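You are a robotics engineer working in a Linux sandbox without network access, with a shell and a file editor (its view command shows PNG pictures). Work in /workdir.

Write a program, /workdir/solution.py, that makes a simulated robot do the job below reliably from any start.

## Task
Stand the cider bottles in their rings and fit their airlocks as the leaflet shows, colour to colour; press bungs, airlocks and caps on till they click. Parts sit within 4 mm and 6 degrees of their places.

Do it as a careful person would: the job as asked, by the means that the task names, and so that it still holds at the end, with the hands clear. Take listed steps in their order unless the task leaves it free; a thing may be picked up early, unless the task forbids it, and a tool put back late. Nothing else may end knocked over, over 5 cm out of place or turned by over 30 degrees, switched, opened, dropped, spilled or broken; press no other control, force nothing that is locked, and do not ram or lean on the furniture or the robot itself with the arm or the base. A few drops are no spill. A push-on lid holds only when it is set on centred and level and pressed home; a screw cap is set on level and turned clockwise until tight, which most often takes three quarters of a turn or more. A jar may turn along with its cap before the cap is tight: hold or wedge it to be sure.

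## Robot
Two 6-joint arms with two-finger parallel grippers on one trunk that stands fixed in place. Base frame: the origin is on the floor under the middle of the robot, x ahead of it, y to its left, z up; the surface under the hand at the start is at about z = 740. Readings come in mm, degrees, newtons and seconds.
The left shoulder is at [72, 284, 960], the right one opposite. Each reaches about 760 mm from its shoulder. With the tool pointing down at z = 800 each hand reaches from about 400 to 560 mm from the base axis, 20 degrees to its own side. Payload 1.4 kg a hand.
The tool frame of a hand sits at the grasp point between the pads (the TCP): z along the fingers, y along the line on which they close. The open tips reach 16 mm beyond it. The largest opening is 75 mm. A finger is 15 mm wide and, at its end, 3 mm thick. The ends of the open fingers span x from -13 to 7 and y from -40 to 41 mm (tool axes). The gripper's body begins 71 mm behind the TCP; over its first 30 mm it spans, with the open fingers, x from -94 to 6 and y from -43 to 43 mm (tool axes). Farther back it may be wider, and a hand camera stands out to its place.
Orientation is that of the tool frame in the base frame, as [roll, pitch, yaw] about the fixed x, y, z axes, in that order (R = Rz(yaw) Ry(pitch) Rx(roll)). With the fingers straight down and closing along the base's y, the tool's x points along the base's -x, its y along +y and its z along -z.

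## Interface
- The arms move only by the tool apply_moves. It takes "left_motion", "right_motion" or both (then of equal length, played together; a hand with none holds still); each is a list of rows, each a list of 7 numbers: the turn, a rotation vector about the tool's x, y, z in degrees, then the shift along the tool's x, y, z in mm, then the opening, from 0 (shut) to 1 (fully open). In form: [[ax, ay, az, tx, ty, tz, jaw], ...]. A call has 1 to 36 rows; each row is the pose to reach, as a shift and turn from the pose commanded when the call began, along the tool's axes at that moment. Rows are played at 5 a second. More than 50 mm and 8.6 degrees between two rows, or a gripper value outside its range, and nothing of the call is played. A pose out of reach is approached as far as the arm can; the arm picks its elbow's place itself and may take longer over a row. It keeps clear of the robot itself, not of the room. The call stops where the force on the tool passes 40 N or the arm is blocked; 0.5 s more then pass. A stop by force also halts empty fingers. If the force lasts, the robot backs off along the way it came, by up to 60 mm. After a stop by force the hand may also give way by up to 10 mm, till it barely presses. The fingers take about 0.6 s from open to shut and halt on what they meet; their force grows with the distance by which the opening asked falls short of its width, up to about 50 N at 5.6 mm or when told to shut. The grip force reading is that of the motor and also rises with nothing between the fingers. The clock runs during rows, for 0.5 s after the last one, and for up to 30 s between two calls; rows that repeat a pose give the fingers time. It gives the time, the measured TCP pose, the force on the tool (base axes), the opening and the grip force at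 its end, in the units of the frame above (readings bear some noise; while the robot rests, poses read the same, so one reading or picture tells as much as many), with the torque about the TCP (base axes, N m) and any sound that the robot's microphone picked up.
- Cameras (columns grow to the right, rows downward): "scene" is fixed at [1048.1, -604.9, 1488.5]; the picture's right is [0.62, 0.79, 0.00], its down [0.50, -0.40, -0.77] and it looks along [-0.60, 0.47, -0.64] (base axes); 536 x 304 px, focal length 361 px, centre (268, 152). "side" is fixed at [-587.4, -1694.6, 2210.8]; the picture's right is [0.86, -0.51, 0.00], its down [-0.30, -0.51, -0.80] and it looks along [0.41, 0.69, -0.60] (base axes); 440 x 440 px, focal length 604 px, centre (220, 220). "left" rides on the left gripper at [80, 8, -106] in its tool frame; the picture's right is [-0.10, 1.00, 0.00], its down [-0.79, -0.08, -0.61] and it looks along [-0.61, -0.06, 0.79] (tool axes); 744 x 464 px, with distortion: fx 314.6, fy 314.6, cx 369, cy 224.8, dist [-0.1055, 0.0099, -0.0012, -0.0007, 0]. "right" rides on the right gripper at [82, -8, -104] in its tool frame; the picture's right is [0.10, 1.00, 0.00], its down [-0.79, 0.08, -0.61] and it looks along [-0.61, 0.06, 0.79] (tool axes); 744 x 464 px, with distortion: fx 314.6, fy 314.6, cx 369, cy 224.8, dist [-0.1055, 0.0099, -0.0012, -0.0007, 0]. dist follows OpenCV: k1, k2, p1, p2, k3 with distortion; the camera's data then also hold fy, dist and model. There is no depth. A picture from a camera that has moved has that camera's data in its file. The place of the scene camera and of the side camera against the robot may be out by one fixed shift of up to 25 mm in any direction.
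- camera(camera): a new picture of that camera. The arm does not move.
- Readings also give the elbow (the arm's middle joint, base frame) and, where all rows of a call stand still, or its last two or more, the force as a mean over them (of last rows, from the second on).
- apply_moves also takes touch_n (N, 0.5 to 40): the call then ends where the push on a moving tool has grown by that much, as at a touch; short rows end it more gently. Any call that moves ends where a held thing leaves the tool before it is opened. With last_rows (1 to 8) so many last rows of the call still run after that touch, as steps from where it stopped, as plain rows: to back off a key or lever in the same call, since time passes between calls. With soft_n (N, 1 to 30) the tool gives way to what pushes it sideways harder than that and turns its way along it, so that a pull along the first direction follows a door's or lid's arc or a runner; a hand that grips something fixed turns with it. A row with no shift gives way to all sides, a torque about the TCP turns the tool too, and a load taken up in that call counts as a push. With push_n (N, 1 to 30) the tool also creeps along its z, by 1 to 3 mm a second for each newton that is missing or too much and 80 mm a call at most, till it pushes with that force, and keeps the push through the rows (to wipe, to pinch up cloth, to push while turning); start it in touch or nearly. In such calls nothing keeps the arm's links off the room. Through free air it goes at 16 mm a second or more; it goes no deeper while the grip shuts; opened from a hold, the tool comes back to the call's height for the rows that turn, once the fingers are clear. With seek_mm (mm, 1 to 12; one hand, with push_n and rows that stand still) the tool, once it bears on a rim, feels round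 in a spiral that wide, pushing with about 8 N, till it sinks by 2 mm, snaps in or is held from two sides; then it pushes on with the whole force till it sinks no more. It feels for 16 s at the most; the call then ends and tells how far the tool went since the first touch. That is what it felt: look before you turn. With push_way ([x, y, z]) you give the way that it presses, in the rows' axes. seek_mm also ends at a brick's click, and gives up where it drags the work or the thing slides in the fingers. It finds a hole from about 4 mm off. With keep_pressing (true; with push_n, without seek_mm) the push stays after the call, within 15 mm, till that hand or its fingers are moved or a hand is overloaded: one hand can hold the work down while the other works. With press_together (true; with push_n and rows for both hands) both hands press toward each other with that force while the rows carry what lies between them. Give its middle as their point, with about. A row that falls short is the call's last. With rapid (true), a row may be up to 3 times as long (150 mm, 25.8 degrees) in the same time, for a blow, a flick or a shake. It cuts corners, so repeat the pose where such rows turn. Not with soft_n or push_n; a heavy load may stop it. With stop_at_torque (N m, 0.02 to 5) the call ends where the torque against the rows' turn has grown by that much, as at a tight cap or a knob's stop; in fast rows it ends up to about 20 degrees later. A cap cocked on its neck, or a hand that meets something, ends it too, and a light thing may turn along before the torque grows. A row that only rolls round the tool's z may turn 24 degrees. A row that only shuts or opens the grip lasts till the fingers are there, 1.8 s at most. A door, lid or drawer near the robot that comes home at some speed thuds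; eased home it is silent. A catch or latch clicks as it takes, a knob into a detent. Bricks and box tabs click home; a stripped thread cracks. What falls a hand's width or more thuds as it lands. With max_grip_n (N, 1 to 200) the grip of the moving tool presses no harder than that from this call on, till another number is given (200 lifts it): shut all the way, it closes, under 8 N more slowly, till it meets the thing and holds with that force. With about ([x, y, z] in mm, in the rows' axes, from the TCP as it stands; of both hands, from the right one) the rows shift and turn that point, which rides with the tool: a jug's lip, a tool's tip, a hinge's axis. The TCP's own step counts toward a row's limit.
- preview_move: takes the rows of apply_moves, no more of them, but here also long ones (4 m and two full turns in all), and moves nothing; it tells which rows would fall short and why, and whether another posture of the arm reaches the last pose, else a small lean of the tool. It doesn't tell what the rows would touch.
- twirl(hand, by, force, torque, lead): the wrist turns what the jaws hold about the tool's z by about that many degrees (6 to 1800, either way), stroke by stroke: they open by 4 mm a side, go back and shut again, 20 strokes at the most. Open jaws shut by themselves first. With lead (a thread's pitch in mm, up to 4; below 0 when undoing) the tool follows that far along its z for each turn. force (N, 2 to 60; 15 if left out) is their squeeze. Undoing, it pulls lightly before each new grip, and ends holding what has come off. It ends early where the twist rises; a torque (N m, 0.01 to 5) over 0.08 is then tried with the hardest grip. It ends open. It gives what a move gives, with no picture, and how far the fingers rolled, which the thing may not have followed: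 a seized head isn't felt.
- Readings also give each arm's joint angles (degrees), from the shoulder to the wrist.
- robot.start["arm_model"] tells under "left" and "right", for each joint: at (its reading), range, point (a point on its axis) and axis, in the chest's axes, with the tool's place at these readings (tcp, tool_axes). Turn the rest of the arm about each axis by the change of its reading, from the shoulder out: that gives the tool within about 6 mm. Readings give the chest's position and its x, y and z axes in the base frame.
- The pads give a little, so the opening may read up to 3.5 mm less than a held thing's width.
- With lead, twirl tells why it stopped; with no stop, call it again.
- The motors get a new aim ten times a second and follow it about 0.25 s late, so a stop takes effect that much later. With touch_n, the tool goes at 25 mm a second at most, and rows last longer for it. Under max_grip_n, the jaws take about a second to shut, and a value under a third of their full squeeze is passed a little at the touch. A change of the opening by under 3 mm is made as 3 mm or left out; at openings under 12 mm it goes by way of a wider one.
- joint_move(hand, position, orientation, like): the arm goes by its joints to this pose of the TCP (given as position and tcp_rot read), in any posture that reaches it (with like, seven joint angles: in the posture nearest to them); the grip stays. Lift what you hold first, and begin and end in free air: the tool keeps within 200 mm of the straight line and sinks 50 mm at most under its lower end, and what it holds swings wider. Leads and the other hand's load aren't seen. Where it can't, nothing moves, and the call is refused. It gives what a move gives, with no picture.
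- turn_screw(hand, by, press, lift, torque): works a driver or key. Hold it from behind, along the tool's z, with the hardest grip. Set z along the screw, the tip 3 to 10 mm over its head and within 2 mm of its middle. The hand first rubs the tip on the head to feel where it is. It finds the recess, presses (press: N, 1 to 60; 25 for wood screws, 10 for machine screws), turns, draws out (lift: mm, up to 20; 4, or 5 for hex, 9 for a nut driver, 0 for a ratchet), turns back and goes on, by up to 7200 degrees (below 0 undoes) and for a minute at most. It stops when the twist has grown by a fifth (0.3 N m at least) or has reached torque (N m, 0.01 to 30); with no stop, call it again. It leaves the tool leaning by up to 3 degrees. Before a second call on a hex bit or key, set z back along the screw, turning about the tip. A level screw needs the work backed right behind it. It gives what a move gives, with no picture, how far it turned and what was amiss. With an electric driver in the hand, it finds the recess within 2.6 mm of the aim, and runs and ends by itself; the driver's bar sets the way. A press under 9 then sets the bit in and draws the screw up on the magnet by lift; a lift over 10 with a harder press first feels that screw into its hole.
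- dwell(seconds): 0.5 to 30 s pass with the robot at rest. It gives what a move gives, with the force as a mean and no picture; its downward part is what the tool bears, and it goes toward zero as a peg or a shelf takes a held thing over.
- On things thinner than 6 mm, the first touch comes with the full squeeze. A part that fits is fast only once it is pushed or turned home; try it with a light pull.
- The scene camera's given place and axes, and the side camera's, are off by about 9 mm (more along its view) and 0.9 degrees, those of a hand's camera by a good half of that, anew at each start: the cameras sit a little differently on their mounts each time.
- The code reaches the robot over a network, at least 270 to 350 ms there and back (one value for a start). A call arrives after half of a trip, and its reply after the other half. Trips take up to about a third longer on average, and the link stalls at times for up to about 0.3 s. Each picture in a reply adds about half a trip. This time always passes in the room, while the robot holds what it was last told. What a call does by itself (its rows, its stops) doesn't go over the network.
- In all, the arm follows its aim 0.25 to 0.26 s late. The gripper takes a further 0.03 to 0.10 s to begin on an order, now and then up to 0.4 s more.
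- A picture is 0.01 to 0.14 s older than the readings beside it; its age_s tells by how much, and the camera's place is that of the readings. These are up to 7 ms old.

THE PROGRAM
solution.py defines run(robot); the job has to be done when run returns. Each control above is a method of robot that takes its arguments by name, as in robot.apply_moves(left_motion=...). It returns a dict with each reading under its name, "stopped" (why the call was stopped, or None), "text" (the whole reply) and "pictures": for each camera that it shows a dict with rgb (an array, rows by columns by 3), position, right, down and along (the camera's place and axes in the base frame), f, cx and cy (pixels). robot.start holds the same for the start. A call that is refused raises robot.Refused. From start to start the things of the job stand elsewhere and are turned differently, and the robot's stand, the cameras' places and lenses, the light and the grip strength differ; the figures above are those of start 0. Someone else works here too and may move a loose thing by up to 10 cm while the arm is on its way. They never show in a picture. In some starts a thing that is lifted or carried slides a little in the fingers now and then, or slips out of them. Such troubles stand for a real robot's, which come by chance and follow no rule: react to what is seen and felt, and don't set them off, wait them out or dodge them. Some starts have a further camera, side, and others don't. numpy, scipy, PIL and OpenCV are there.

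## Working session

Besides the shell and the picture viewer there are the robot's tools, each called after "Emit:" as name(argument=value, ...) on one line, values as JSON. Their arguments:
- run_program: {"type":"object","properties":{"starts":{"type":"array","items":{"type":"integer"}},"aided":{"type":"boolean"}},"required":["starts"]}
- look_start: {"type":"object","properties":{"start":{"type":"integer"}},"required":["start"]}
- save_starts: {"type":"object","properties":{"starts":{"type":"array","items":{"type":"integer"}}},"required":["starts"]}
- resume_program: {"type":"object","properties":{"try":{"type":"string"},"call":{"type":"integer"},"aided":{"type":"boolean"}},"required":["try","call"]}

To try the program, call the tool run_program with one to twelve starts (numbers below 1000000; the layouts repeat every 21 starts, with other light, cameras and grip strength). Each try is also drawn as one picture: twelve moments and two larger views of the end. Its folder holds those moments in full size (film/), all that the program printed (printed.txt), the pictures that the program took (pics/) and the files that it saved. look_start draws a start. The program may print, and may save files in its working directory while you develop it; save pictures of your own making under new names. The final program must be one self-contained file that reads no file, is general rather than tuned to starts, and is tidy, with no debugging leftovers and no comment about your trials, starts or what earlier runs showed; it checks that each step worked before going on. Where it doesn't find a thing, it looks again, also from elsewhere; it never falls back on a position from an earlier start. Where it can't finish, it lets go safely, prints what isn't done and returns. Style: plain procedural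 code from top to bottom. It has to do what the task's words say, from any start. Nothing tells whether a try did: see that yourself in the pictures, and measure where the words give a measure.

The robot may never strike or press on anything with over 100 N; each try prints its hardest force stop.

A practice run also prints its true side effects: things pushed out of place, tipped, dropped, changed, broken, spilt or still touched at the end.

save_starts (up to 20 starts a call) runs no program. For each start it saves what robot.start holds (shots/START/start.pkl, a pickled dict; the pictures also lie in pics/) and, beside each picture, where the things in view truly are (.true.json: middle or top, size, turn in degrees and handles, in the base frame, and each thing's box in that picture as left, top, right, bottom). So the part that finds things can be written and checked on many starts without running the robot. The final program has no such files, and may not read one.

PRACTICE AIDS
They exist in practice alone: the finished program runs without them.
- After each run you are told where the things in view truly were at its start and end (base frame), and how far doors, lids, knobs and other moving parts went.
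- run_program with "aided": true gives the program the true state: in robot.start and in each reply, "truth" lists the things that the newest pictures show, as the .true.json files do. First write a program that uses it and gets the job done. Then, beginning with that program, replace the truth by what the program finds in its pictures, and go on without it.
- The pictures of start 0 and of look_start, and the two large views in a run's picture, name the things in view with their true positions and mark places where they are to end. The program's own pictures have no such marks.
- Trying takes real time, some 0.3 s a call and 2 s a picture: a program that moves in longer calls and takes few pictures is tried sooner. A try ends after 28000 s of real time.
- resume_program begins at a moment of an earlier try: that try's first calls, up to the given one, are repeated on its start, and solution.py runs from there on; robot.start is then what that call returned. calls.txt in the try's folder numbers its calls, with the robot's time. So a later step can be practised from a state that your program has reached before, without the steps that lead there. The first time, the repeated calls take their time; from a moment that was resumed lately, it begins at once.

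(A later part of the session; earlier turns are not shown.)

```bash
cd /workdir; cat src/6_job.py
```

```text
# ---------------------------------------------------------------- taking and putting down

def pick(thing, grasp):
    """Take a thing up, checking by eye that it is still there and by touch that it is held."""
    arm = grasp.arm
    planned = goal = compose(ground_frame(thing.pose), grasp.tool)
    arm.jaw = grasp.width / 75
    travel(arm, (goal[0] + STANDOFF * way_back(goal[1], thing.kind), goal[1]))
    for back in (22, 0):
        loosen(thing, [1, 1, 0, 0, 0, 0])
        view = look(arm, thing)
        if not thing.seen and (back or outline(view, thing, thing.pose).share > 0.5):
            forget(thing)
            raise Setback("it is not where it was")
        goal = compose(ground_frame(thing.pose), grasp.tool)
        if norm(goal[0] - planned[0]) > 10 or norm(angles(goal[1].T @ planned[1])) > 10:
            raise Setback("it has moved")
        if room_at(arm, goal, grasp.width, thing) < -2:
            raise Setback("something is in the way")
        glide(arm, (goal[0] + back * way_back(goal[1], thing.kind), goal[1]))
    settle(arm, goal, 0.9, 4)
    miss = compose(invert(tool_pose(arm)), goal)[0]
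    if norm(miss) > 5:
        raise Setback("the fingers did not get round it")
    set_jaws(arm, 0, max_grip_n=HOLD[thing.kind][2])
    if not -8 < arm.width - grasp.girth < 5:
        set_jaws(arm, grasp.width)
        raise Setback("the fingers missed it")
    assume(thing, (grasp.held[0] + miss * [1, 0, 1], grasp.held[1]), [1, 0.7, 1, 1.5, 3, 1.5], arm)
    thing.squash = np.clip(1 - (arm.width + 1.5) / grasp.girth, 0, 0.15) * (thing.kind == "bung")
    arm.load, arm.burden, thing.seat = thing, BOTTLE_WEIGHT * (thing.kind == "bottle"), None
    glide(arm, (goal[0] + 35 * Z, goal[1]), 6)
    check_load(arm)


def lose_load(arm):
    """Note that the held part has gone: into its seat if it was right above it, else to somewhere below."""
    thing, seat = arm.load, seat_for(arm.load)
    if norm((foot_of(arm) - seat.pose[0])[:2]) < 10:
        set_on(thing, seat)
    else:
        forget(thing)
    arm.load, arm.burden, arm.trim = None, 0.0, np.zeros(6)


def check_load(arm):
    if arm.width < 6:
        lose_load(arm)
        raise Setback("it slipped from the fingers")
    loosen(arm.load, [0.3, 0.1, 0.3, 0.3, 0.7, 0.3])


def carrying(arm, foot, axis, R):
    """The tool pose, turned about as R, at which the held thing has this foot and axis."""
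    return holding(arm.load.pose, foot, aligning(R @ arm.load.pose[1][:, 2], axis) @ R)


def let_go(arm, sigma):
    """Open the fingers where the held thing is and draw back."""
    thing, (p, R) = arm.load, tool_pose(arm)
    assume(thing, compose((p, R), thing.pose), sigma)
    if arm.burden:
        arm.burden, arm.trim = 0.0, np.zeros(6)
        glide(arm, (p, R))
    arm.load = None
    set_jaws(arm, arm.width + 20)
    glide(arm, (p + 30 * way_back(R, thing.kind), R))


def foot_of(arm):
    return compose(tool_pose(arm), arm.load.pose)[0]


def put_down(arm, keep_clear=None):
    """Put the held thing on the table where it is easy to take again."""
    thing = arm.load
    look(arm, thing)
    (foot, attitude), rest, R = resting_place(arm, thing, next_base(thing), future(thing.kind, thing), keep_clear)
    travel(arm, carrying(arm, foot + 25 * Z, attitude[:, 2], R))
    check_load(arm)
    look(arm, thing)
    above = carrying(arm, foot + 6 * Z, attitude[:, 2], R)
    glide(arm, above)
    settle(arm, above, 1.5)
    glide(arm, carrying(arm, foot - 0.8 * Z, attitude[:, 2], R), 3)
    let_go(arm, [1] * 6)
    thing.laid_ready, spread = thing.kind != "bottle", 3 + between(attitude[:, 2], rest[1][:, 2]) / 6
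    assume(thing, rest, [spread, spread, 0.4, 0.3, 0.3, 0] if is_standing(rest) else [spread, spread, 1, 2, 2, 5])


def tow(thing, arm, pose, pull):
    """Drag a part closer with the shut fingertips resting on it."""
    (p, R), planned = pose, thing.pose[0]
    arm.jaw = 0.6
    travel(arm, (p + 45 * way_back(R), R))
    loosen(thing, [1, 1, 0, 0, 0, 0])
    look(arm, thing)
    if not thing.seen:
        forget(thing)
        raise Setback("it is not where it was")
    if norm(thing.pose[0] - planned) > 10:
        raise Setback("it has moved")
    p, arm.jaw = p + thing.pose[0] - planned, 0.0
    glide(arm, (p + 12 * Z, R))
    settle(arm, (p + 12 * Z, R), 2)
    way = [p + 4 * Z, p, p, p] + [p + pull * share for share in eased(14)] + [p + pull] * 2
    forces = np.r_[0, 0.3, 0.7, np.ones(len(way) - 3)] * TOWING_PUSH
    commands = [command_for(arm, (point, R)) for point in way]
    play(arm, [q + force * bearing(arm, q, point) for q, force, point in zip(commands, forces, way)])
    play(arm, [command_for(arm, (p + pull + Z * up, R)) for up in (0, 10, 25, 40)])
    set_jaws(arm, 45)
    assume(thing, moved(thing.pose, np.r_[pull, 0 * X]), [5, 5, 0.4, 0.3, 0.3, 0 if is_standing(thing.pose) else 10])
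    look(arm, thing)
    if not thing.seen:
        forget(thing)
    elif norm(thing.pose[0] - planned) < 15:
        raise Setback("it did not come along")


def relay(thing, keep_clear=None, depth=0):
    """Bring a thing to a handier place, first taking away what is in the way."""
    for planner in (any_grasp, towing):
        way = planner(thing, scene(thing))
        if way and planner is towing:
            return tow(thing, *way)
        if way:
            pick(thing, way)
            return put_down(way.arm, keep_clear)
        others = sorted((other for other in loose_things() if other is not thing and other.pose),
                        key=lambda other: norm(middle_of(other) - middle_of(thing)))[:7]
        if depth < 2 and planner(thing, scene(thing, *others)):
            for other in others[::-1]:
                rest = [kept for kept in others if kept is not other]
                if planner(thing, scene(thing, *rest)):
                    others = rest
            return relay(min(others, key=lambda other: any_grasp(other, scene(other)) is None), thing, depth + 1)
    raise Setback("no hand can get at it")


# ---------------------------------------------------------------- fitting

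# Where to try a seat's mouth, one after another: so far beyond and to the left of where it is seen.
DODGES = ((-0.3, 0), (-1.7, 0), (1.3, 0), (-3.2, 0), (-1, 1.3), (-1, -1.3), (1, 1.3), (1, -1.3), (3, 0), (0, 0),
          (-3, 1.5), (-3, -1.5), (3, 1.5), (3, -1.5))


def loose_things():
    return [thing for thing in world.things if thing.kind in STEPS and not thing.seat]


def seat_for(thing):
    """The ring or bottle on which a part belongs."""
    if thing.kind == "float":
        return next(the("bottle", colour) for colour in COLOURS if "float" not in the("bottle", colour).stack)
    return the("ring" if thing.kind == "bottle" else "bottle", thing.colour)


def next_base(thing):
    return the("ring", seat_for(thing).colour).pose[0]


def future(kind, thing):
    """The solids that a part of this kind may have to keep clear of when its turn comes."""
    solids = scene(*[other for other in world.things if other.kind in STEPS])
    for colour in COLOURS:
        stack = STEPS[:STEPS.index(kind) + (colour != seat_for(thing).colour)]
        solids += solids_of(the("bottle", colour), the("ring", colour).pose, stack) if stack else []
    return solids


def set_on(thing, seat):
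    thing.seat, lean = seat, LEAN[thing.kind]
    assume(thing, (on_axis(seat, SEAT[thing.kind]), np.eye(3)), [1.5, 1.5, 1, lean, lean, 0])


def take_aim(arm, seat, R):
    """Hover over a seat till the picture shows the held part straight above it."""
    height = MOUTH[arm.load.kind] + HOVER
    for _ in range(3):
        over = carrying(arm, on_axis(seat, height), Z, R)
        if room_at(arm, over, arm.width) < 0:
            raise Setback("it lies badly in the fingers")
        glide(arm, over)
        check_load(arm)
        look(arm, arm.load, seat)
        if norm(carrying(arm, on_axis(seat, height), Z, R)[0] - over[0]) < 3:
            break
    if not arm.load.seen:
        raise Setback("the held part is not seen")


def dip(arm, mouth, R):
    """Lower the held part straight into a mouth, a little way."""
    close = carrying(arm, mouth + 4 * Z, Z, R)
    glide(arm, close, 5)
    settle(arm, close, 1.0 if arm.load.kind == "float" else 0.6, 5)
    play(arm, [command_for(arm, carrying(arm, mouth - Z * depth, Z, R)) for depth in (0.5, 5)])


def hook_on(arm, mouth, R):
    """Hook the near edge of the held cap over a rim, draw it up against the cup and swing it down."""
    ahead = level(heading(R[:, 1]) - 90)
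    steps = ((-4, 9, 1), (-4, 1.5, 1), (-1, 1.2, 1), (2, 1, 1), (2, 0, 0.7), (2, -1.5, 0.4), (1.5, -3, 0.1), (1, -5, 0))
    poses = [carrying(arm, mouth + forth * ahead + up * Z, Z - ahead * share * np.tan(np.radians(HOOK)), R)
             for forth, up, share in steps]
    glide(arm, poses[0], 5)
    glide(arm, poses[1], 4)
    settle(arm, poses[1], 0.8)
    play(arm, [command_for(arm, pose) for pose in poses[2:]])


def sink(arm, seat, R, dodge):
    """Lower a part that has entered its seat all the way; tells whether it went down, and straight."""
    thing, goal = arm.load, on_axis(seat, RELEASE[arm.load.kind])
    glide(arm, carrying(arm, goal - Z + dodge, Z, R), 3)
    if thing.kind != "float":
        loosen(thing, [1.5, 0.3, 1.5, 1, 4, 1])
        look(arm, thing, seat)
    foot, attitude = compose(tool_pose(arm), thing.pose)
    if (foot - goal)[2] < (MOUTH[thing.kind] - RELEASE[thing.kind]) / 2 and between(attitude[:, 2], Z) < 8:
        return True
    glide(arm, moved(tool_pose(arm), np.r_[12 * Z, 0 * X]), 4)
    return False


def insert(arm, seat):
    """Set the held part on its seat, aiming by eye and feeling round where it lands on the rim."""
    thing = arm.load
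    kind = thing.kind
    look(arm, thing)
    way = fitting(arm, kind, thing.pose, seat.pose[0], scene(), 2)
    if way is None:
        raise Setback("it lies badly in the fingers")
    R = way[1]
    ahead, left = level(heading(R[:, 1]) - np.array([90, 0]))
    travel(arm, carrying(arm, on_axis(seat, MOUTH[kind] + HOVER) - 30 * ahead, Z, R))
    check_load(arm)
    loosen(seat, [0.7, 0.7, 0, 0, 0, 0])
    view = look(arm, thing, seat)
    missed = not seat.seen and kind != "bottle" and outline(view, seat, seat.pose).share > 0.5
    for count, (forth, across) in enumerate(DODGES):
        take_aim(arm, seat, R)
        if count == 0 and missed and not seat.seen:
            raise Setback("its bottle is not seen")
        if room_at(arm, carrying(arm, on_axis(seat, RELEASE[kind]), Z, R), GIRTH[kind] + 20) < -3:
            raise Setback("it lies badly in the fingers")
        dodge = (forth * ahead + across * left) * (1.5 if kind in ("bottle", "float") else 1)
        mouth = on_axis(seat, MOUTH[kind]) + dodge
        (hook_on if kind == "cap" and count % 4 != 3 else dip)(arm, mouth, R)
        if (mouth - foot_of(arm))[2] > 2 and sink(arm, seat, R, dodge / 2):
            let_go(arm, [1] * 6)
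            return set_on(thing, seat)
        loosen(thing, [0.2, 0, 0.2, 0, 2, 0])
    raise Setback("it does not go in")


def push_until_click(arm, lever):
    """Push down ever harder at this point of the tool, holding it steady sideways, then ease off."""
    clicks, start, (p, R) = world.clicks, arm.command, arm.reading
    point = p + R @ lever
    J = jacobian(arm, read_joints(arm), point)
    push, steer = bearing(arm, read_joints(arm), point), np.zeros(6)
    for force in np.arange(3, 43, 3):
        play(arm, [start + push * (force - 1.5) + steer, start + push * force + steer])
        if world.clicks > clicks:
            break
        now = arm.reading
        drift = np.r_[(point - now[0] - now[1] @ lever) * [1, 1, 0], angles(R @ now[1].T) / 2]
        steer += 0.7 * np.linalg.lstsq(J, drift, rcond=None)[0]
    play(arm, [start + (arm.command - start) * share for share in np.linspace(0.9, 0, 8)])
    return world.clicks > clicks


def press(thing, handy):
    """Press a part that sits on its stack till it clicks."""
    kind, bottle = thing.kind, thing.seat
    arm, (p, R), width = pressing(kind, bottle.pose[0], scene(thing, bottle), handy)
    offset = p - bottle.pose[0] - Z * SEAT[kind]
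    arm.jaw = width / 75
    travel(arm, (p + Z * PRESS_GAP[kind], R))
    view = look(arm, thing, bottle)
    if not thing.seen and not find_askew(view, thing):
        forget(thing)
        raise Setback("it is not on its bottle")
    if norm(thing.pose[0] - on_axis(bottle, SEAT[kind])) > 6 or between(thing.pose[1][:, 2], Z) > 12:
        thing.seat = None
        raise Setback("it sits askew")
    lean = aligning(Z, thing.pose[1][:, 2])
    goal = compose((thing.pose[0], lean), (offset + Z * 4 * (kind != "airlock"), R))
    glide(arm, goal, 6)
    settle(arm, goal, 1.0)
    if kind == "airlock":
        set_jaws(arm, 0, max_grip_n=35)
    glide(arm, (on_axis(bottle, SEAT[kind]) + offset, R), 2)
    clicked = push_until_click(arm, R.T @ (Z * PRESS[kind][0] - offset))
    if kind == "airlock":
        set_jaws(arm, width)
    glide(arm, (p + Z * PRESS_GAP[kind], R))
    loosen(bottle, [0.7, 0.7, 0, 0, 0, 0])
    if not clicked:
        raise Setback("no click")


def confirm(thing, arm):
    """Make sure that a part which has been set on its seat is home, and count it to its stack."""
    if thing.kind in PRESS:
        press(thing, arm)
    elif thing.kind == "bottle":
        look(arm, thing)
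        if not thing.seen or norm((thing.pose[0] - thing.seat.pose[0])[:2]) > 5:
            forget(thing)
            raise Setback("it does not stand in its ring")
    else:
        cup = on_axis(thing.seat, MOUTH["float"])
        views = (look_at(cup, heading(cup - arm.base) + swing, thing.seat) for swing in (0, 50))
        if not any(thing.seat.seen and shows_float(view, thing.seat) for view in views):
            forget(thing)
            raise Setback("it is not in its cup")
    if thing.kind != "bottle":
        thing.seat.stack.append(thing.kind)
        thing.pose = None
    thing.fitted = True


# ---------------------------------------------------------------- the job

def endangered():
    """A loose part that would be hard to get at once the bottles and their fittings stand in its way."""
    for thing in loose_things():
        if thing.pose and thing.failures < 4 and norm(thing.pose[0] - thing.safe_at) > 5:
            later = any_grasp(thing, future(thing.kind, thing))
            now = later and later.cost > 6 and any_grasp(thing, scene(thing))
            if not later or (now and now.cost < later.cost - 3):
                return thing
            thing.safe_at = thing.pose[0]


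def advance(thing):
    """Take the next step with this part."""
    if thing.seat:
        return confirm(thing, min(world.arms, key=lambda arm: arm.parked))
    if not thing.pose:
        return search(thing)
    seat, solids = seat_for(thing), scene(thing)
    grasp = first_open(thing, direct_grasps(thing, thing.pose, seat.pose[0], solids, solids), solids)
    if not grasp:
        return relay(thing)
    fallen = is_fallen_bottle(thing, thing.pose)
    pick(thing, grasp)
    return put_down(grasp.arm) if fallen else insert(grasp.arm, seat)


def recover():
    """After a setback, note what has left the fingers and lift the working hand clear."""
    for arm in world.arms:
        if not arm.parked:
            if arm.load and arm.width < 6:
                lose_load(arm)
            if not arm.load and arm.jaw == 0:
                set_jaws(arm, arm.width + 20)
            p, R = tool_pose(arm)
            if arm.load or room_at(arm, (p, R), arm.width) < 15:
                glide(arm, (p + 30 * way_back(R), R))
            arm.trim = np.zeros(6)
            if norm(forward(arm, arm.command)[0] - forward(arm, command_for(arm, tool_pose(arm)))[0]) > 6:
                take_up_rest(arm)


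def attempt(step, thing):
    """Do a step with a thing; a setback counts against that thing."""
    try:
        step(thing)
    except (Setback, world.robot.Refused) as setback:
        print(f"{thing.colour} {thing.kind}: {setback}")
        thing.failures += 1
        try:
            recover()
        except (Setback, world.robot.Refused) as setback:
            print(f"drawing back: {setback}")


def next_part(kind):
    """The part of this kind to go on with: one that is under way or laid ready, else the one farthest off."""
    parts = [thing for thing in world.things if thing.kind == kind and not thing.fitted]
    return min(parts, default=None, key=lambda thing: (
        not thing.seat, thing.failures // 2, thing.pose is None, not thing.laid_ready,
        -min(norm((thing.pose[0] - arm.base)[:2]) for arm in world.arms) if thing.pose else 0))


def do_step(kind):
    """Fit all three parts of one kind; tells whether that worked."""
    for _ in range(80):
        thing = next_part(kind)
        if thing is None or thing.failures > 10:
            return thing is None
        held = [arm.load for arm in world.arms if arm.load]
        lost = [part for part in loose_things() if part.lost and not part.pose]
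        unsure = [part for part in loose_things() if part.pose and not part.ends_known]
        if held:
            attempt(lambda part: put_down(part.holder), held[0])
        elif lost:
            attempt(search, lost[0])
        elif unsure:
            attempt(inspect, unsure[0])
        elif not thing.seat and (risky := endangered()):
            attempt(relay, risky)
        else:
            attempt(advance, thing)
    return False


def run(robot):
    new_world(robot)
    try:
        survey()
        all(do_step(kind) for kind in STEPS)
        for arm in world.arms:
            if arm.load:
                attempt(lambda part: put_down(part.holder), arm.load)
            park(arm)
    except (Setback, robot.Refused) as setback:
        print(f"Stopped: {setback}")
    undone = [f"{thing.colour} {thing.kind}" for thing in world.things if thing.kind in STEPS and not thing.fitted]
    print("Not fitted: " + ", ".join(undone) if undone else "All three bottles are fitted.")
```

```bash
cd /workdir; cat src/4_plan.py
```

```text
# ---------------------------------------------------------------- collisions

def finger_balls():
    balls = []
    for z in (14.5, 7, 0, -12, -24, -37, -52):
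        r = np.interp(z, [-55, -35, -12.7, 14.5], [11.3, 8.3, 3.6, 1.5])
        back = np.interp(z, [-52, -45, -10, 14.5], [-60, -55, -26, -6.5])
        balls += [[x, r, z, r] for x in np.linspace(6 - r, back + r, 3)]
    return np.array(balls)


# The hand as balls (x, y, z, radius) in the tool frame: one finger, then palm, wrist and camera.
FINGER_BALLS = finger_balls()
HAND_BALLS = np.array([[x, y, -86, 17] for x in (-9, -33, -57, -81) for y in (-28, 0, 28)]
                      + [[-86, y, -68, 11] for y in (-32, 0, 32)] + [[-44, y, -118, 30] for y in (-15, 15)]
                      + [[-44, 0, -166, 36], [15, 0, -112, 18], [50, 0, -112, 18], [88, -8, -116, 15], [88, 8, -116, 15]])
TABLE_SLAB = Record(pose=(np.array([0, 0, TABLE - 500]), np.eye(3)), half=np.array([3e3, 3e3, 500]), spare=0)
# The robot's own platform, trunk and shoulders, with the room that it keeps from them.
BODY = [Record(pose=(np.array(centre), np.eye(3)), half=np.array(half), spare=spare) for centre, half, spare in (
    ((0, 0, 828), (142, 412, 5), 40), ((0, 0, 1200), (40, 400), 50),
    ((60, 300, 950), (60, 120), 14), ((60, -300, 950), (60, 120), 14))]


def solids_of(thing, pose=None, stack=None, spare=4):
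    """Boxes (three half sizes) and cylinders (two) that stand for a thing, with the room to spare round them."""
    pose = pose or thing.pose
    if thing.kind == "rack":
        return [Record(pose=compose(pose, (15 * Z, np.eye(3))), half=np.array([90, 30, 15]), spare=0)]
    solids = []
    for k, kind in enumerate(stack or thing.stack):
        for radius, low, high in CYLINDERS[kind]:
            centre = Z * ((SEAT[kind] if k else 0) + (low + high) / 2)
            solids.append(Record(pose=compose(pose, (centre, np.eye(3))), half=np.array([radius, (high - low) / 2]),
                                 spare=spare * (thing.kind == "bottle")))
    return solids


def tray_pose():
    rings = [the("ring", colour).pose[0] for colour in COLOURS]
    span = max((a - b for a in rings for b in rings), key=norm)
    return np.r_[np.mean(rings, axis=0)[:2], TABLE], turn(Z * heading(span))


def scene(*without):
    """Everything that an arm could hit."""
    solids = [TABLE_SLAB]
    if all(the("ring", colour).pose for colour in COLOURS):
        solids += [Record(pose=tray_pose(), half=np.array(half), spare=0) for half in ([150, 47, 20], [176, 10, 6])]
    if world.leaflet:
        solids.append(Record(pose=world.leaflet[0], half=world.leaflet[1], spare=0))
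    for thing in world.things:
        if thing.pose and not thing.holder and thing not in without:
            solids += solids_of(thing)
    return solids


def gaps(points, radii, solids, enough=70):
    """Distance of each ball from the nearest solid."""
    flat, radii = points.reshape(-1, 3), np.broadcast_to(radii, points.shape[:-1]).ravel()
    nearest = np.full(len(flat), float(enough))
    for solid in solids:
        (centre, R), size = solid.pose, norm(solid.half) + solid.spare
        near = np.flatnonzero(flat[:, 2] - radii < centre[2] + size + nearest)
        near = near[norm(flat[near] - centre) - radii[near] < size + nearest[near]]
        local = np.abs((flat[near] - centre) @ R)
        beyond = (np.c_[norm(local[:, :2]), local[:, 2]] if len(solid.half) == 2 else local) - solid.half
        distance = norm(np.maximum(beyond, 0)) + np.minimum(beyond.max(1), 0) - radii[near] - solid.spare
        nearest[near] = np.minimum(nearest[near], distance)
    return nearest.reshape(points.shape[:-1])


def balls_of(kind, pose):
    """Balls that fill a round thing."""
    balls = []
    for radius, low, high in CYLINDERS[kind]:
        r = min(radius, (high - low) / 2, 12)
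        hoop = (radius - r) * level(np.arange(0, 360, 45.0 if radius > r else 360.0))
        balls += [np.r_[pose[0] + pose[1] @ (point + Z * h), r]
                  for h in np.linspace(low + r, high - r, int((high - low) / 30) + 2) for point in hoop]
    return np.array(balls)


def joints_for(arm, p, R):
    """About the joint readings at which the tool truly has these poses."""
    shift, back = invert(foot_error(arm))
    return inverse(arm, shift + p @ back.T, back @ R) - joint_error(arm, HOME)


def freedom(q):
    """Degrees to the nearest joint limit."""
    return np.minimum(q - LIMITS[0], LIMITS[1] - q).min(-1)


def clearance(arm, p, R, width, solids, load=None):
    """Least distance of arm, hand and load from the solids at each tool pose; very low out of reach."""
    q = joints_for(arm, p, R)
    room, fine = np.full(len(p), -99.0), freedom(q) > -1.5
    if fine.any():
        p, R, q, width = p[fine], R[fine], q[fine], np.broadcast_to(width, fine.shape)[fine]
        balls = np.vstack([FINGER_BALLS, FINGER_BALLS * [1, -1, 1, 1], HAND_BALLS] + ([] if load is None else [load]))
        sides = np.sign(balls[:, 1]) * (np.arange(len(balls)) < 2 * len(FINGER_BALLS))
        centres = balls[:, :3] + (width[:, None] * sides / 2)[..., None] * Y
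        ahead = level(q[:, 0])
        pitch = q[:, 1:4].sum(1)[:, None]
        upper, last, out = (np.sin(a) * ahead + np.cos(a) * Z for a in np.radians([q[:, 1:2], pitch, pitch - 90]))
        elbow = arm.base + LINKS[0, 0] * ahead + LINKS[1, 2] * upper
        wrist = p - R @ LINKS[5] - LINKS[3, 2] * last
        motor = wrist + 70 * last + 60 * out
        links = [motor, elbow - 100 * upper, wrist + 37 * last, *np.linspace(elbow, wrist, 7)]
        hand = p[:, None] + centres @ R.transpose(0, 2, 1)
        least = gaps(np.hstack([hand, np.stack(links, 1)]), np.r_[balls[:, 3], 46, [40] * 9], solids).min(1)
        close = norm(hand[..., :2].mean(1) * [1, 0.45]) < 380
        least[close] -= 99 * (gaps(hand[close], balls[:, 3], BODY, 1).min(1) < 0)
        room[fine] = least
    return room


# ---------------------------------------------------------------- paths

# A hand's place: heading, distance and height from its shoulder's axis, azimuth against that heading, tilt and bank.
PLACE_SCALE = np.array([7, 1, 1, 3, 4, 3.0])


def place_of(arm, pose):
    p, R = pose
    yaw, azimuth, bank = heading(p - arm.base), heading(R[:, 1]) - 90, np.degrees(np.arcsin(R[2, 1]))
    tilt = np.degrees(np.arctan2(R[:, 2] @ level(azimuth), -R[:, 0] @ level(azimuth)))
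    return np.array([yaw, norm((p - arm.base)[:2]), p[2], wrap(azimuth - yaw), tilt, bank])


def poses_at(arm, places):
    yaw, distance, height, swing, tilt, bank = np.moveaxis(places, -1, 0)
    p = arm.base * [1, 1, 0] + level(yaw) * distance[..., None] + Z * height[..., None]
    return p, aimed(yaw + swing, tilt, bank)


def own_side(arm, yaw, distance, height, swing, tilt):
    """A place whose angles count outward from the robot's middle."""
    return np.array([arm.side * yaw, distance, height, arm.side * swing, tilt, 0.0])


def parking(arm):
    return own_side(arm, 35, 250, 1100, 0, 28)


def detours(place, upright):
    """A place itself, then places above and behind it, some with the hand turned straight ahead."""
    shifts = np.c_[block((0, -12, 12), (0, -50, -110, -180, -250), (0, 50, 110, 170, 230, 290)), np.zeros((90, 3))]
    turns = [(0, place[4])] if upright else [(0, 22), (0, 45), (place[3] * 0.7, 40)]
    return np.vstack([place + shifts] + [(place + shifts) * [1, 1, 1, 0, 0, 0] + [0, 0, 0, *t, 0] for t in turns])


def find_path(arm, start, goal, width, solids, load=None, upright=False, margins=(40, 22, 10)):
    """Places along a short way from start to goal that keeps well clear of everything; None if there is none."""
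    solids = solids + [Record(pose=TABLE_SLAB.pose, half=TABLE_SLAB.half, spare=15)]
    ends = np.array([start, goal])
    end_room = clearance(arm, *poses_at(arm, ends), width, solids, load)
    if end_room[1] < -25:
        return None

    def room_along(a, b):
        """The least room on the way, apart from what has to be put up with near the ends."""
        steps = a + np.linspace(0, 1, int(norm((b - a) * PLACE_SCALE) / 14) + 3)[1:, None] * (b - a)
        away = norm((steps[:, None] - ends) * PLACE_SCALE)
        excused = np.where(away < 30, end_room, np.maximum(end_room, 0) + 0.2 * away).min(1) - 1.5
        room = clearance(arm, *poses_at(arm, steps), width, solids, load)
        return np.min(room, where=room < excused, initial=70)

    if room_along(start, goal) > 40:
        return ends
    vias = [detours(end, upright) for end in ends]
    rooms = [np.r_[70, clearance(arm, *poses_at(arm, via[1:]), width, solids, load)] for via in vias]
    known = [np.arange(len(via)) == 0 for via in vias]
    first, last = (norm((via - via[0]) * PLACE_SCALE) + 50 * ~at_end for via, at_end in zip(vias, known))
    lengths = first[:, None] + last + norm((vias[0][:, None] - vias[1]) * PLACE_SCALE)
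    order = np.transpose(np.unravel_index(np.argsort(lengths, axis=None), lengths.shape))
    for margin in margins:
        tries = skip = 0
        for pair in order[(rooms[0][order[:, 0]] > margin) & (rooms[1][order[:, 1]] > margin)]:
            for via, room, done, k in zip(vias, rooms, known, pair):
                if not done[k] and min(rooms[0][pair[0]], rooms[1][pair[1]]) > margin:
                    room[k], done[k] = room_along(via[0], via[k]), True
            if min(rooms[0][pair[0]], rooms[1][pair[1]]) > margin and (skip := skip - 1) < 0:
                if room_along(vias[0][pair[0]], vias[1][pair[1]]) > margin:
                    return [start] + [via[k] for via, k in zip(vias, pair) if k] + [goal]
                tries += 1
                skip = tries ** 2 // 100
    return None


# ---------------------------------------------------------------- grasps

# Where each kind is held: height on its axis, how far beyond the TCP that point lies, and the squeeze (N).
HOLD = {"bottle": (131.5, 4, 40), "bung": (20.5, 10, 14), "airlock": (42, 4, 22), "float": (33, 9, 14),
        "cap": (11, 10, 12)}
GIRTH = {"bottle": 34, "bung": 34, "airlock": 34, "float": 22, "cap": 40}
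UPSIDE_DOWN = {"bung": (4, 23), "airlock": (42, 34), "float": (11, 22)}       # height and girth at which to take it
BELLY = (62, 66)                                                              # the same for a bottle that lies
MOUTH = {"bottle": 21, "bung": 145, "airlock": 159, "float": 225, "cap": 225}  # where a foot enters, over the tray
RELEASE = dict(SEAT, float=206)                                               # where that foot is let go
PRESS = {"bung": (26, 19), "airlock": (60, 54), "cap": (14, 22)}                # height pressed at, and the opening
PRESS_GAP = {"bung": 18, "airlock": 42, "cap": 18}                            # where the hand looks first, above that
LEAN = {"bottle": 0.3, "bung": 1.5, "airlock": 3, "float": 1, "cap": 1.5}     # how far a part may lean when set on
HOVER, STANDOFF = 14, 65                                                      # over a mouth, and back from a grasp
HOOK = 13                                                                     # a cap's lean as it is hooked on
EASY = 8                                                                      # the highest cost of an easy grasp
BOTTLE_WEIGHT, TOWING_PUSH = 4.3, 3.5


def way_back(R, kind=None):
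    """The direction in which a hand draws back from a grasp; from a bottle, so that the label stays in view."""
    return unit(0.55 * R[..., 0] + 0.15 * Z - R[..., 2] if kind == "bottle" else Z - R[..., 2])


def upright_tilt(axis):
    """The tool's tilt at which this direction of the tool frame points up."""
    return np.degrees(np.arctan2(-axis[..., 0], -axis[..., 2]))


def ground_frame(pose):
    """A level frame at a thing's foot, turned with it if it lies."""
    return pose[0], np.eye(3) if is_standing(pose) else turn(Z * heading(-pose[1][:, 2]))


def grasp_choices(kind, pose, towards, awkward):
    """Columns of: azimuth, tilt, bank, skew of the jaws, height on the thing's axis, girth there, mm short of it."""
    height, girth, tilts = HOLD[kind][0], GIRTH[kind], np.r_[-32:36:4, 36:57:2.0]
    if is_standing(pose):
        if pose[1][2, 2] < 0:
            (height, girth), tilts = UPSIDE_DOWN[kind], tilts[(tilts <= -16) | (tilts >= 42)]
        azimuths, holds = towards + np.arange(-110, 111, 10.0), [(height, girth)]
        shorts = girth * np.array([0, 0.17, 0.26, 0.33, 0.38, 0.43][:2 + awkward * (4 if kind == "bung" else 1)])
        banks, skews = [0], [0]
    else:
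        azimuths = heading(-pose[1][:, 2]) + np.array([0, 180])
        holds = [BELLY if kind == "bottle" else (height, girth)]
        banks, skews, shorts = [0], [0], [0]
        if awkward and kind == "airlock":
            holds += [(56, girth), (72, girth), (21, 17), (15, 17)]
        if awkward:
            banks, skews = [0, -10, 10, -20, 20, -28, 28], [0, -15, 15, -30, 30, -42, 42]
    grid = np.meshgrid(azimuths, tilts, banks, skews, np.arange(len(holds)), shorts)
    azimuth, tilt, bank, skew, hold, short = (a.ravel() for a in grid)
    return np.vstack([azimuth + skew, tilt, bank, skew, np.array(holds).T[:, hold], short])


def grasps(arm, thing, pose, solids, awkward=False):
    """The ways to take a thing that are in reach and clear, the best first."""
    kind, towards = thing.kind, heading(pose[0] - arm.base)
    azimuth, tilt, bank, skew, height, girth, short = choices = grasp_choices(kind, pose, towards, awkward)
    R = aimed(azimuth, tilt, bank)
    depth = np.minimum(HOLD[kind][1] + np.abs(bank) / 3.5, 11)
    point = pose[0] + pose[1][:, 2] * height[:, None]
    p = point - R[..., 2] * depth[:, None] - level(azimuth) * short[:, None]
    q = joints_for(arm, p, R)
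    keep = (freedom(q) > 2 - awkward) & ((short == 0) | (norm((p - arm.base)[:, :2]) > 560))
    own, above = solids_of(thing, pose, spare=0), [solid for solid in solids if solid is not TABLE_SLAB]
    if skew.any():
        radius, head = RADIUS[kind], LENGTH[kind] - RADIUS[kind]
        squared = point + level(heading(pose[1][:, 2]) + skew) * (head - height)[:, None]
        keep &= gaps(squared, radius, above) > gaps(pose[0] + pose[1][:, 2] * head, radius, above, 0) - 5
        keep &= (np.abs(skew) <= 15) | (height == 56) | (girth < GIRTH[kind])
    p, R, point, q = p[keep], R[keep], point[keep], q[keep]
    azimuth, tilt, bank, skew, height, girth, short = choices[:, keep]
    found, low = [], p
    for extra in (20, 9):
        width = np.minimum(girth / np.cos(np.radians(skew)) + 15 * np.abs(np.tan(np.radians(skew))) + extra, 75)
        shut = np.where(skew == 0, girth + 8, width)
        over_table = clearance(arm, low, R, width, [TABLE_SLAB])
        lift = np.clip(1.5 - over_table, 0, 3.5 * (awkward and not is_standing(pose)))
        p = low + Z * lift[:, None]
        fine = (over_table + lift > 1) & (clearance(arm, p, R, shut, own) > 0.5)
        if awkward and kind == "airlock":
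            fine &= (girth == GIRTH[kind]) | (clearance(arm, p, R, girth, own[-1:]) > 0)
        room = np.where(fine, 70.0, -99.0)
        for back in (0, 15, 35, STANDOFF):
            ok = room > 1
            way = p[ok] + back * way_back(R[ok], kind)
            room[ok] = np.minimum(room[ok], clearance(arm, way, R[ok], width[ok], above) - back / 15)
        cost = np.abs(wrap(azimuth - towards)) / 60 + np.abs(tilt - (34 if kind == "bottle" else 15)) / 20
        cost += 12 / np.clip(room, 1, 14) + (extra < 20) + 6 / freedom(q) + np.maximum(33 - q[:, 2], 0) / 5
        cost += short / 2 + lift + (bank / 12) ** 2 + (skew / 18) ** 2 + 2 * (girth < GIRTH[kind]) + (height == 15)
        cost += np.random.default_rng(thing.failures).uniform(-1, 1, len(cost)) * min(thing.failures, 3) / 2
        for k in np.flatnonzero(room > 1):
            square = compose(invert((p[k], R[k])), (point[k], turn(Z * skew[k])))
            found.append(Record(arm=arm, width=width[k], girth=girth[k], cost=cost[k],
                                tool=compose(invert(ground_frame(pose)), (p[k], R[k])),
                                held=compose(square, (pose[0] - point[k], pose[1])), info=choices[:, keep][:, k]))
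    return sorted(found, key=lambda grasp: grasp.cost)


def holding(held, foot, R):
    """Tool pose(s) that put a held thing's foot here."""
    return foot - R @ held[0], R


def fitting(arm, kind, held, base, solids, spare=6):
    """The best (cost, tool rotation) with which to fit a held thing to the stack at base; None if there is none."""
    tilt = upright_tilt(held[1][:, 2])
    if not spare - 28 < tilt < 92 - 2 * spare:
        return None
    swing, best_tilt = np.arange(-60, 61, 10.0), 66 if tilt > 58 else 34 if kind == "bottle" else min(tilt, 30)
    azimuth = heading(base - arm.base) + swing
    low, R = holding(held, base + Z * RELEASE[kind], aimed(azimuth, tilt))
    high = low + Z * (MOUTH[kind] + HOVER + 4 - RELEASE[kind])
    room = np.minimum(clearance(arm, low, R, GIRTH[kind] + 20, solids),
                      clearance(arm, high - 30 * level(azimuth), R, GIRTH[kind], solids, balls_of(kind, held)))
    if kind == "cap":
        hooked = holding(held, base + Z * MOUTH[kind], aimed(azimuth, tilt + HOOK))
        room = np.minimum(room, clearance(arm, *hooked, GIRTH[kind] + 20, solids))
    slack = freedom(joints_for(arm, high, R))
    cost = np.abs(swing) / 40 + 20 / np.clip(room, 1, 25) + 10 / np.maximum(slack, 1) + abs(tilt - best_tilt) / 13
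    cost[(room < spare / 2) | (slack < spare)] = np.inf
    return (cost.min(), R[cost.argmin()]) if np.isfinite(cost.min()) else None


def direct_grasps(thing, pose, base, here, there):
    """The grasps with which one hand can take a thing and fit it, or stand it up, among the solids here and there."""
    found = []
    for arm in world.arms:
        fits = {}
        for grasp in grasps(arm, thing, pose, here) if norm((base - arm.base)[:2]) < 640 else []:
            key = round(upright_tilt(grasp.held[1][:, 2]))
            if grasp.cost > EASY:
                break
            if is_fallen_bottle(thing, pose):
                fits[key] = (10, None) if 0 < key < 71 else None
            elif key not in fits:
                fits[key] = fitting(arm, thing.kind, grasp.held, base, there)
            if fits[key]:
                grasp.cost += fits[key][0]
                found.append(grasp)
    return sorted(found, key=lambda grasp: grasp.cost)


def first_open(thing, options, solids):
    """The first of these grasps to which there is a way from afar."""
    shut = []
    for grasp in options:
        p, R = compose(ground_frame(thing.pose), grasp.tool)
        if len(shut) < 10 and not any(arm is grasp.arm and norm(angles(R @ other.T)) < 14 for arm, other in shut):
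            goal = place_of(grasp.arm, (p + STANDOFF * way_back(R, thing.kind), R))
            if find_path(grasp.arm, parking(grasp.arm), goal, grasp.width, solids) is not None:
                return grasp
            shut.append((grasp.arm, R))
    return None


def any_grasps(thing, solids):
    """The grasps of either hand, with awkward ones if need be; the best first."""
    found = []
    for awkward in (False, True):
        found += [grasp for arm in world.arms for grasp in grasps(arm, thing, thing.pose, solids, awkward)]
        if any(grasp.cost < EASY for grasp in found):
            break
    return sorted(found, key=lambda grasp: grasp.cost)


def any_grasp(thing, solids):
    return first_open(thing, any_grasps(thing, solids), solids)


def towing(thing, solids):
    """The arm, tool pose and pull with which shut fingers can drag a low part from beyond reach; None if they can't."""
    arm, middle, radius = nearest_arm(thing.pose[0]), middle_of(thing), RADIUS[thing.kind]
    outward = heading(middle - arm.base)
    if middle[2] > TABLE + 20 or norm((middle - arm.base)[:2]) < 620:
        return None
    R = np.array([aimed(outward + swing, tilt) @ turn(Z * roll)
                  for swing in (0, -10, 10) for tilt in range(40, 69, 2) for roll in range(-90, 91, 15)])
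    pulls = [-length * level(outward + swing) for length in (50, 70, 90) for swing in (0, 25, -25, 50, -50)]
    pulls = [pull for pull in pulls if gaps(np.linspace(middle, middle + pull, 8), radius, solids[1:]).min() > 10 and any(
        grasp.cost < EASY for grasp in grasps(arm, thing, moved(thing.pose, np.r_[pull, 0 * X]), solids))]
    for beyond in (radius + 6, radius + 3, 8):
        for pull in pulls:
            p = middle + Z * (middle[2] - TABLE) - unit(pull) * beyond - R[..., 2] * 14
            slack = freedom(joints_for(arm, p + 10 * Z, R))
            room = np.min([clearance(arm, p + share * pull, R, 0, solids) for share in (0, 0.5, 1)], axis=0)
            best = np.minimum(room, slack).argmax()
            if min(room[best], slack[best]) > 2.5:
                return arm, (p[best], R[best]), pull
    return None


def pressing(kind, base, solids, handy):
    """The arm, tool pose and opening with which best to press a part home."""
    height, width = PRESS[kind]
    swing, tilt = (a.ravel() for a in np.meshgrid(np.arange(-40, 41, 10.0), np.arange(4, 45, 2.0)))
    options = []
    for arm in world.arms:
        R = aimed(heading(base - arm.base) + swing, tilt)
        p = base + Z * (SEAT[kind] + height) - R @ ([0, 0, 4] if kind == "airlock" else [4, 0, 14.6])
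        slack = freedom(joints_for(arm, p + Z * PRESS_GAP[kind], R))
        room = clearance(arm, p, R, width, solids)
        cost = np.abs(swing) / 20 + tilt / 10 + 20 / np.clip(room, 1, 25) + 8 / np.maximum(slack, 1) + (arm is not handy)
        options += [(cost[k], arm, (p[k], R[k])) for k in np.flatnonzero((room > 4) & (slack > 4))]
    if not options:
        raise Setback("no room to press it")
    return min(options, key=lambda option: option[0])[1:] + (width,)


def nearest_arm(point):
    return min(world.arms, key=lambda arm: norm(point - arm.base))


def vantages(point, azimuth, distances):
    """Arms and tool poses with a clear, close view of a point, looking about along this azimuth; the best first."""
    swing, tilt, back = (a.ravel() for a in np.meshgrid(np.arange(-110, 111, 10.0), (10, 25, 40), distances))
    solids, options = scene(), []
    for arm in world.arms:
        looking = heading(point - arm.base) + swing
        R = aimed(looking, tilt)
        p = point - R[..., 2] * back[:, None]
        sight = gaps(np.linspace(p + R @ arm.mount[0], point, 12)[:9], 0, solids[1:]).min(0)
        cost = np.abs(wrap(looking - azimuth)) / 25 + np.abs(swing) / 80 + np.abs(tilt - 25) / 20 + back / 100
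        cost += 3 * (sight < 8) + arm.parked
        fine = (clearance(arm, p, R, 75, solids) > 22) & (freedom(joints_for(arm, p, R)) > 6)
        options += [(cost[k], arm, (p[k], R[k])) for k in np.flatnonzero(fine)]
    return [option[1:] for option in sorted(options, key=lambda option: option[0])]


def table_grid():
    """Points on the part of the table over which the things are spread."""
    centre, R = tray_pose()
    spread = (np.array([middle_of(thing) for thing in world.things if thing.pose]) - centre) @ R
    xs, ys = (np.linspace(low, high, int((high - low) / 24) + 2) for low, high in zip(spread.min(0)[:2], spread.max(0)))
    return centre + block(xs, ys, (0,)) @ R.T


def ways_to_rest(thing):
    """The ways to set a held thing down: its lean once it rests, and the tool's tilt, which may fall short of that."""
    kind, upright, ways = thing.kind, upright_tilt(thing.pose[1][:, 2]), []
    fallen = [sign * lean for lean in FALLEN.get(kind, ())[:1] for sign in (1, -1)] + [180] * (kind in UPSIDE_DOWN)
    steepest = 66 if kind == "bottle" else 50
    for lean in fallen + [0] * (kind != "airlock"):
        tilt = wrap(upright + lean)
        slack = 10 if kind == "bottle" else 26 if kind == "cap" or lean % 180 else 4
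        near = np.clip(tilt, -26, steepest)
        near = tilt + np.clip(near - tilt, -slack, slack) if abs(near - tilt) > 3 else tilt
        if -34 < near < steepest + 7:
            effort = {0: 0, 180: 20}.get(lean, {"airlock": 0, "bottle": 20}.get(kind, 4))
            ways.append((lean, near, abs(near - tilt) / 8 + effort))
    return ways


def resting_place(arm, thing, base, later, keep_clear=None):
    """Where to put a held thing down so that it is easy to fit: its poses on release and at rest, the tool's rotation."""
    kind, here, width, load = thing.kind, scene(), min(arm.width + 20, 75), balls_of(thing.kind, thing.pose)
    room = gaps(world.table + 20 * Z, 0, [solid for solid in here + later if solid is not TABLE_SLAB], 120)
    spots, room = world.table[room > 50], room[room > 50]
    shared = np.max([norm((spots - other.base)[:, :2]) for other in world.arms], axis=0) < 500
    k, swing = (a.ravel() for a in np.meshgrid(np.arange(len(spots)), np.arange(-100, 101, 20.0)))
    azimuth, outward = heading(spots[k] - arm.base) + swing, (spots[k] - nearest_arm(base).base) * [1, 1, 0]
    tries = []
    for lean, tilt, effort in ways_to_rest(thing):
        held_lean = tilt - upright_tilt(thing.pose[1][:, 2])
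        forth, _, up = resting(kind, 0 * X, 0, held_lean)[0]
        R = aimed(azimuth, tilt)
        p = holding(thing.pose, spots[k] + forth * level(azimuth) + up * Z, R)[0]
        cost = effort + np.abs(swing) / 80 + 150 / room[k] + shared[k] + np.abs(norm(outward) - 350) / 60
        cost += 8 / np.clip(freedom(joints_for(arm, p, R)), 0.1, 20)
        if lean % 180:
            cost += 3 * np.maximum(0.3 + np.sign(lean) * (level(azimuth) * unit(outward)).sum(1), 0)
        cost += np.random.default_rng(thing.failures).uniform(0, 1, len(cost)) * min(thing.failures, 3) / 3
        if keep_clear:
            cost += 9 * (norm((spots[k] - middle_of(keep_clear))[:, :2]) < 230)
        order = np.argsort(cost)[:600]
        fine = clearance(arm, p[order], R[order], width, [TABLE_SLAB]) > 0
        for lift in (25, 60):
            fine &= clearance(arm, p[order] + Z * lift, R[order], width, here, load) > 18
        tries += [(cost[j], *(resting(kind, spots[k[j]], azimuth[j], a) for a in (held_lean, lean)), R[j])
                  for j in order[fine][:60:4]]
    if not tries:
        raise Setback("no free place to put it down")
    rated = []
    for cost, released, pose, R in sorted(tries, key=lambda t: t[0]):
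        onward = direct_grasps(thing, pose, base, here + later, later)
        rated.append((cost / 2 + (onward[0].cost if onward else 50), released, pose, R))
        if sum(rating[0] < 50 for rating in rated) >= 4:
            break
    return min(rated, key=lambda rating: rating[0])[1:]
```

```bash
cd /workdir; cat dev.py; cat tr.sh; grep -n "" runs/031_start258/trace.txt | sed -n 1,10p | cut -c1-200; grep -n "76\|stopped\|SET" runs/031_start258/trace.txt | head -20 | cut -c1-200
```

```text
# ======== development wrapper
import pickle as _pk, time as _time, traceback as _tb
_LOG, _TRACE = [], []
def _truth(thing):
    T = [t for t in (world.reply.get("truth") or []) if t["name"].split()[-1] == thing.kind and (thing.colour in ("white", "yellow") or t["name"].startswith(thing.colour))]
    if not T: return ""
    pose = compose(tool_pose(thing.holder), thing.pose) if thing.holder else thing.pose
    if pose is None: return " true%s" % [t["centre"] for t in T]
    c = middle_of(thing, pose); t = min(T, key=lambda t: norm(np.array(t["centre"]) - c))
    return " est%s t%.0f err%s t%s" % (c.round(1), between(pose[1][:, 2], Z), (c - t["centre"]).round(1), t["tilt"])
def _say(*a): _TRACE.append("%3d %6.1f " % (len(_LOG), world.reply["t"]) + " ".join(map(str, a)))
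def _name(t): return t.kind[:3] + "-" + t.colour[0] if hasattr(t, "kind") else t.name if hasattr(t, "name") else ""
_ask = ask
_CAP = [1150, 16]
def ask(control, **kw):
    if len(_LOG) >= _CAP[0] or sum("PRINT" in x for x in _TRACE) > _CAP[1]: raise KeyError("dev cap")
    reply = _ask(control, **kw)
    r = dict(reply); world.reply = {**world.reply, **r}
    r["pictures"] = {k: dict(p, rgb=cv2.imencode(".png", np.ascontiguousarray(p["rgb"]), [cv2.IMWRITE_PNG_COMPRESSION, 1])[1]) for k, p in (r.get("pictures") or {}).items()}
    _LOG.append((kw, r))
    if r.get("heard") or r.get("stopped"): _say("   HEARD/STOP", r.get("heard"), r.get("stopped"))
    return reply
def _wrap(name, after=None):
    f = globals()[name]
    def g(*a, **k):
        if not after: _say(name, *[_name(x) for x in a], a[1].info.round() if name == "pick" else "")
        r = f(*a, **k)
        if after: _say("  ", name, after(r, *a))
        return r
    globals()[name] = g
for _n in ("inspect", "tow", "pick", "put_down", "insert", "press", "search", "recover", "survey"): _wrap(_n)
_fits = {}
_fit = fit
def fit(view, thing, reach=None):
    m = _fit(view, thing, reach); _fits[thing.slot] = m; return m
def _m(t): m = t.seen or _fits.get(t.slot); return "[%.2f n%d s%.1f]" % (m.score, m.count, m.surprise) if m else "[none]"
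_wrap("look", lambda r, arm, *w: " | ".join(_name(t) + ("" if t.seen else " UNSEEN") + _m(t) + _truth(t) for t in w))
_wrap("settle", lambda r, arm, pose, *a: "miss%s trim%s" % ((tool_pose(arm)[0] - pose[0]).round(1), arm.trim.round(1)))
for _n in ("dip", "hook_on"): _wrap(_n, lambda r, arm, mouth, R: "%s %s" % ((mouth - foot_of(arm))[2] > 2, (foot_of(arm) - mouth).round(1)))
_wrap("sink", lambda r, *a: r); _wrap("find_slid", lambda r, v, t: "%s %s" % (r and round(r.score, 2), _truth(t)))
_wrap("shows_float", lambda r, v, b: "%s %s" % (r, sample(v.rgb, project(v, on_axis(b, 221) + np.outer([4, 0], unit((b.pose[0] - v.camera[0]) * [1, 1, 0])) - np.outer([0, 25], Z))).round().tolist())); _wrap("find_askew", lambda r, v, t: "%s %s" % (bool(r), _truth(t)))
_wrap("set_jaws", lambda r, arm, *a: "w%.1f f%.1f" % (arm.width, world.reply[arm.name + "_finger_force"]))
_wrap("push_until_click", lambda r, *a: r)
_wrap("locate", lambda r, t, *a: "%s %s %s" % (_name(t), r and round(r.score, 2), _truth(t)))
_print = print
def print(*a): _say("PRINT", *a); _print(*[str(x)[:110] for x in a])
_run = run
def run(robot):
    t0 = _time.process_time(); np.set_printoptions(suppress=True, linewidth=200)
    start = dict(robot.start, pictures={k: dict(p, rgb=None) for k, p in robot.start["pictures"].items()}); world.reply = robot.start
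    try: _run(robot)
    except Exception: _print(_tb.format_exc()[-900:] if 'dev cap' not in _tb.format_exc()[-30:] else 'DEV CAP')
    _print("calls %d pics %d t %.0f cpu %.0f" % (len(_LOG), sum("camera" in k for k, _ in _LOG), world.reply["t"], _time.process_time() - t0))
    open("trace.txt", "w").write("\n".join(_TRACE) + "\n"); _pk.dump((start, _LOG), open("log.pkl", "wb"))
#!/bin/bash
# tr.sh RUNDIRPREFIX from to
awk -v a=$2 -v b=$3 '$1>=a && $1<=b' /workdir/runs/$1*/trace.txt | sed -E 's/ est\[[^]]*\]//g; s/ +/ /g; s/\[ /[/g; s/\. / /g' | cut -c1-170
1:  0    0.0 survey 
2: 37   78.1    locate rin-r 0.87 
3: 37   78.1    locate rin-g 0.87 
4: 37   78.1    locate rin-b 0.95 
5: 37   78.1    locate bot-r 0.94  est[296.3 388.2 812.6] t1 err[-3.7 -1.8  0.6] t0
6: 37   78.1    locate bot-g 0.91  est[399.5 256.9 812.8] t0 err[-1.5 -0.1  0.8] t0
7: 37   78.1    locate bot-b 0.95  est[694.7 323.8 812.6] t1 err[-3.3  0.8  0.6] t0
8: 37   78.1    locate air-r 0.74  est[ 652.5 -175.8  757. ] t91 err[ 0.5  2.2 -0. ] t90
9: 37   78.1    locate air-g 0.91  est[ 505.4 -366.9  757. ] t91 err[ 3.4  2.1 -0. ] t90
10: 37   78.1    locate air-b 0.71  est[ 689.9 -280.8  757.4] t94 err[0.9 4.2 0.4] t90
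12: 37   78.1    locate flo-w 0.96  est[596.9  67.  762. ] t0 err[-2.1  3.   0. ] t0
13: 37   78.1    locate flo-w 1.0  est[689.5 -10.6 762. ] t0 err[-1.5  2.4  0. ] t0
14: 37   78.1    locate flo-w 0.96  est[ 609.  -107.5  762.2] t0 err[-1.   1.5  0.2] t0
16: 39   97.7    look flo-w[1.00 n80 s1.7] est[690.7 -10.3 761.9] t0 err[-0.3  2.7 -0.1] t0
17: 41  100.5    look flo-w[0.91 n82 s4.1] est[691.2  -5.9 761.8] t0 err[ 0.2  7.1 -0.2] t0
18: 43  106.1    HEARD/STOP None stopped in row 1 (right hand): the force on the tool passed its limit at 76 N (the readings are from after the stop); the commanded pose is now the measured one
19: 43  106.1 PRINT white float: stopped in row 1 (right hand): the force on the tool passed its limit at 76 N (the readings are from after the stop); the commanded pose is now the measured one
21: 44  107.5    HEARD/STOP None stopped in row 3 (right hand): the force on the tool passed its limit at 40 N (the readings are from after the stop); the commanded pose is now the measured one
22: 44  107.5 PRINT drawing back: stopped in row 3 (right hand): the force on the tool passed its limit at 40 N (the readings are from after the stop); the commanded pose is now the measured one
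30: 49  120.0    locate flo-w 1.0  est[603.3  76.  761.5] t0 err[ 4.3 12.  -0.5] t0
31: 49  120.0    look flo-w[1.00 n74 s1.7] est[697.8  -0.  761.8] t0 err[ 6.8 13.  -0.2] t0
35: 50  129.6    HEARD/STOP None stopped in row 31 (right hand): the arm was blocked; the commanded pose is now the measured one
36: 50  129.6 PRINT blue bottle: stopped in row 31 (right hand): the arm was blocked; the commanded pose is now the measured one
```

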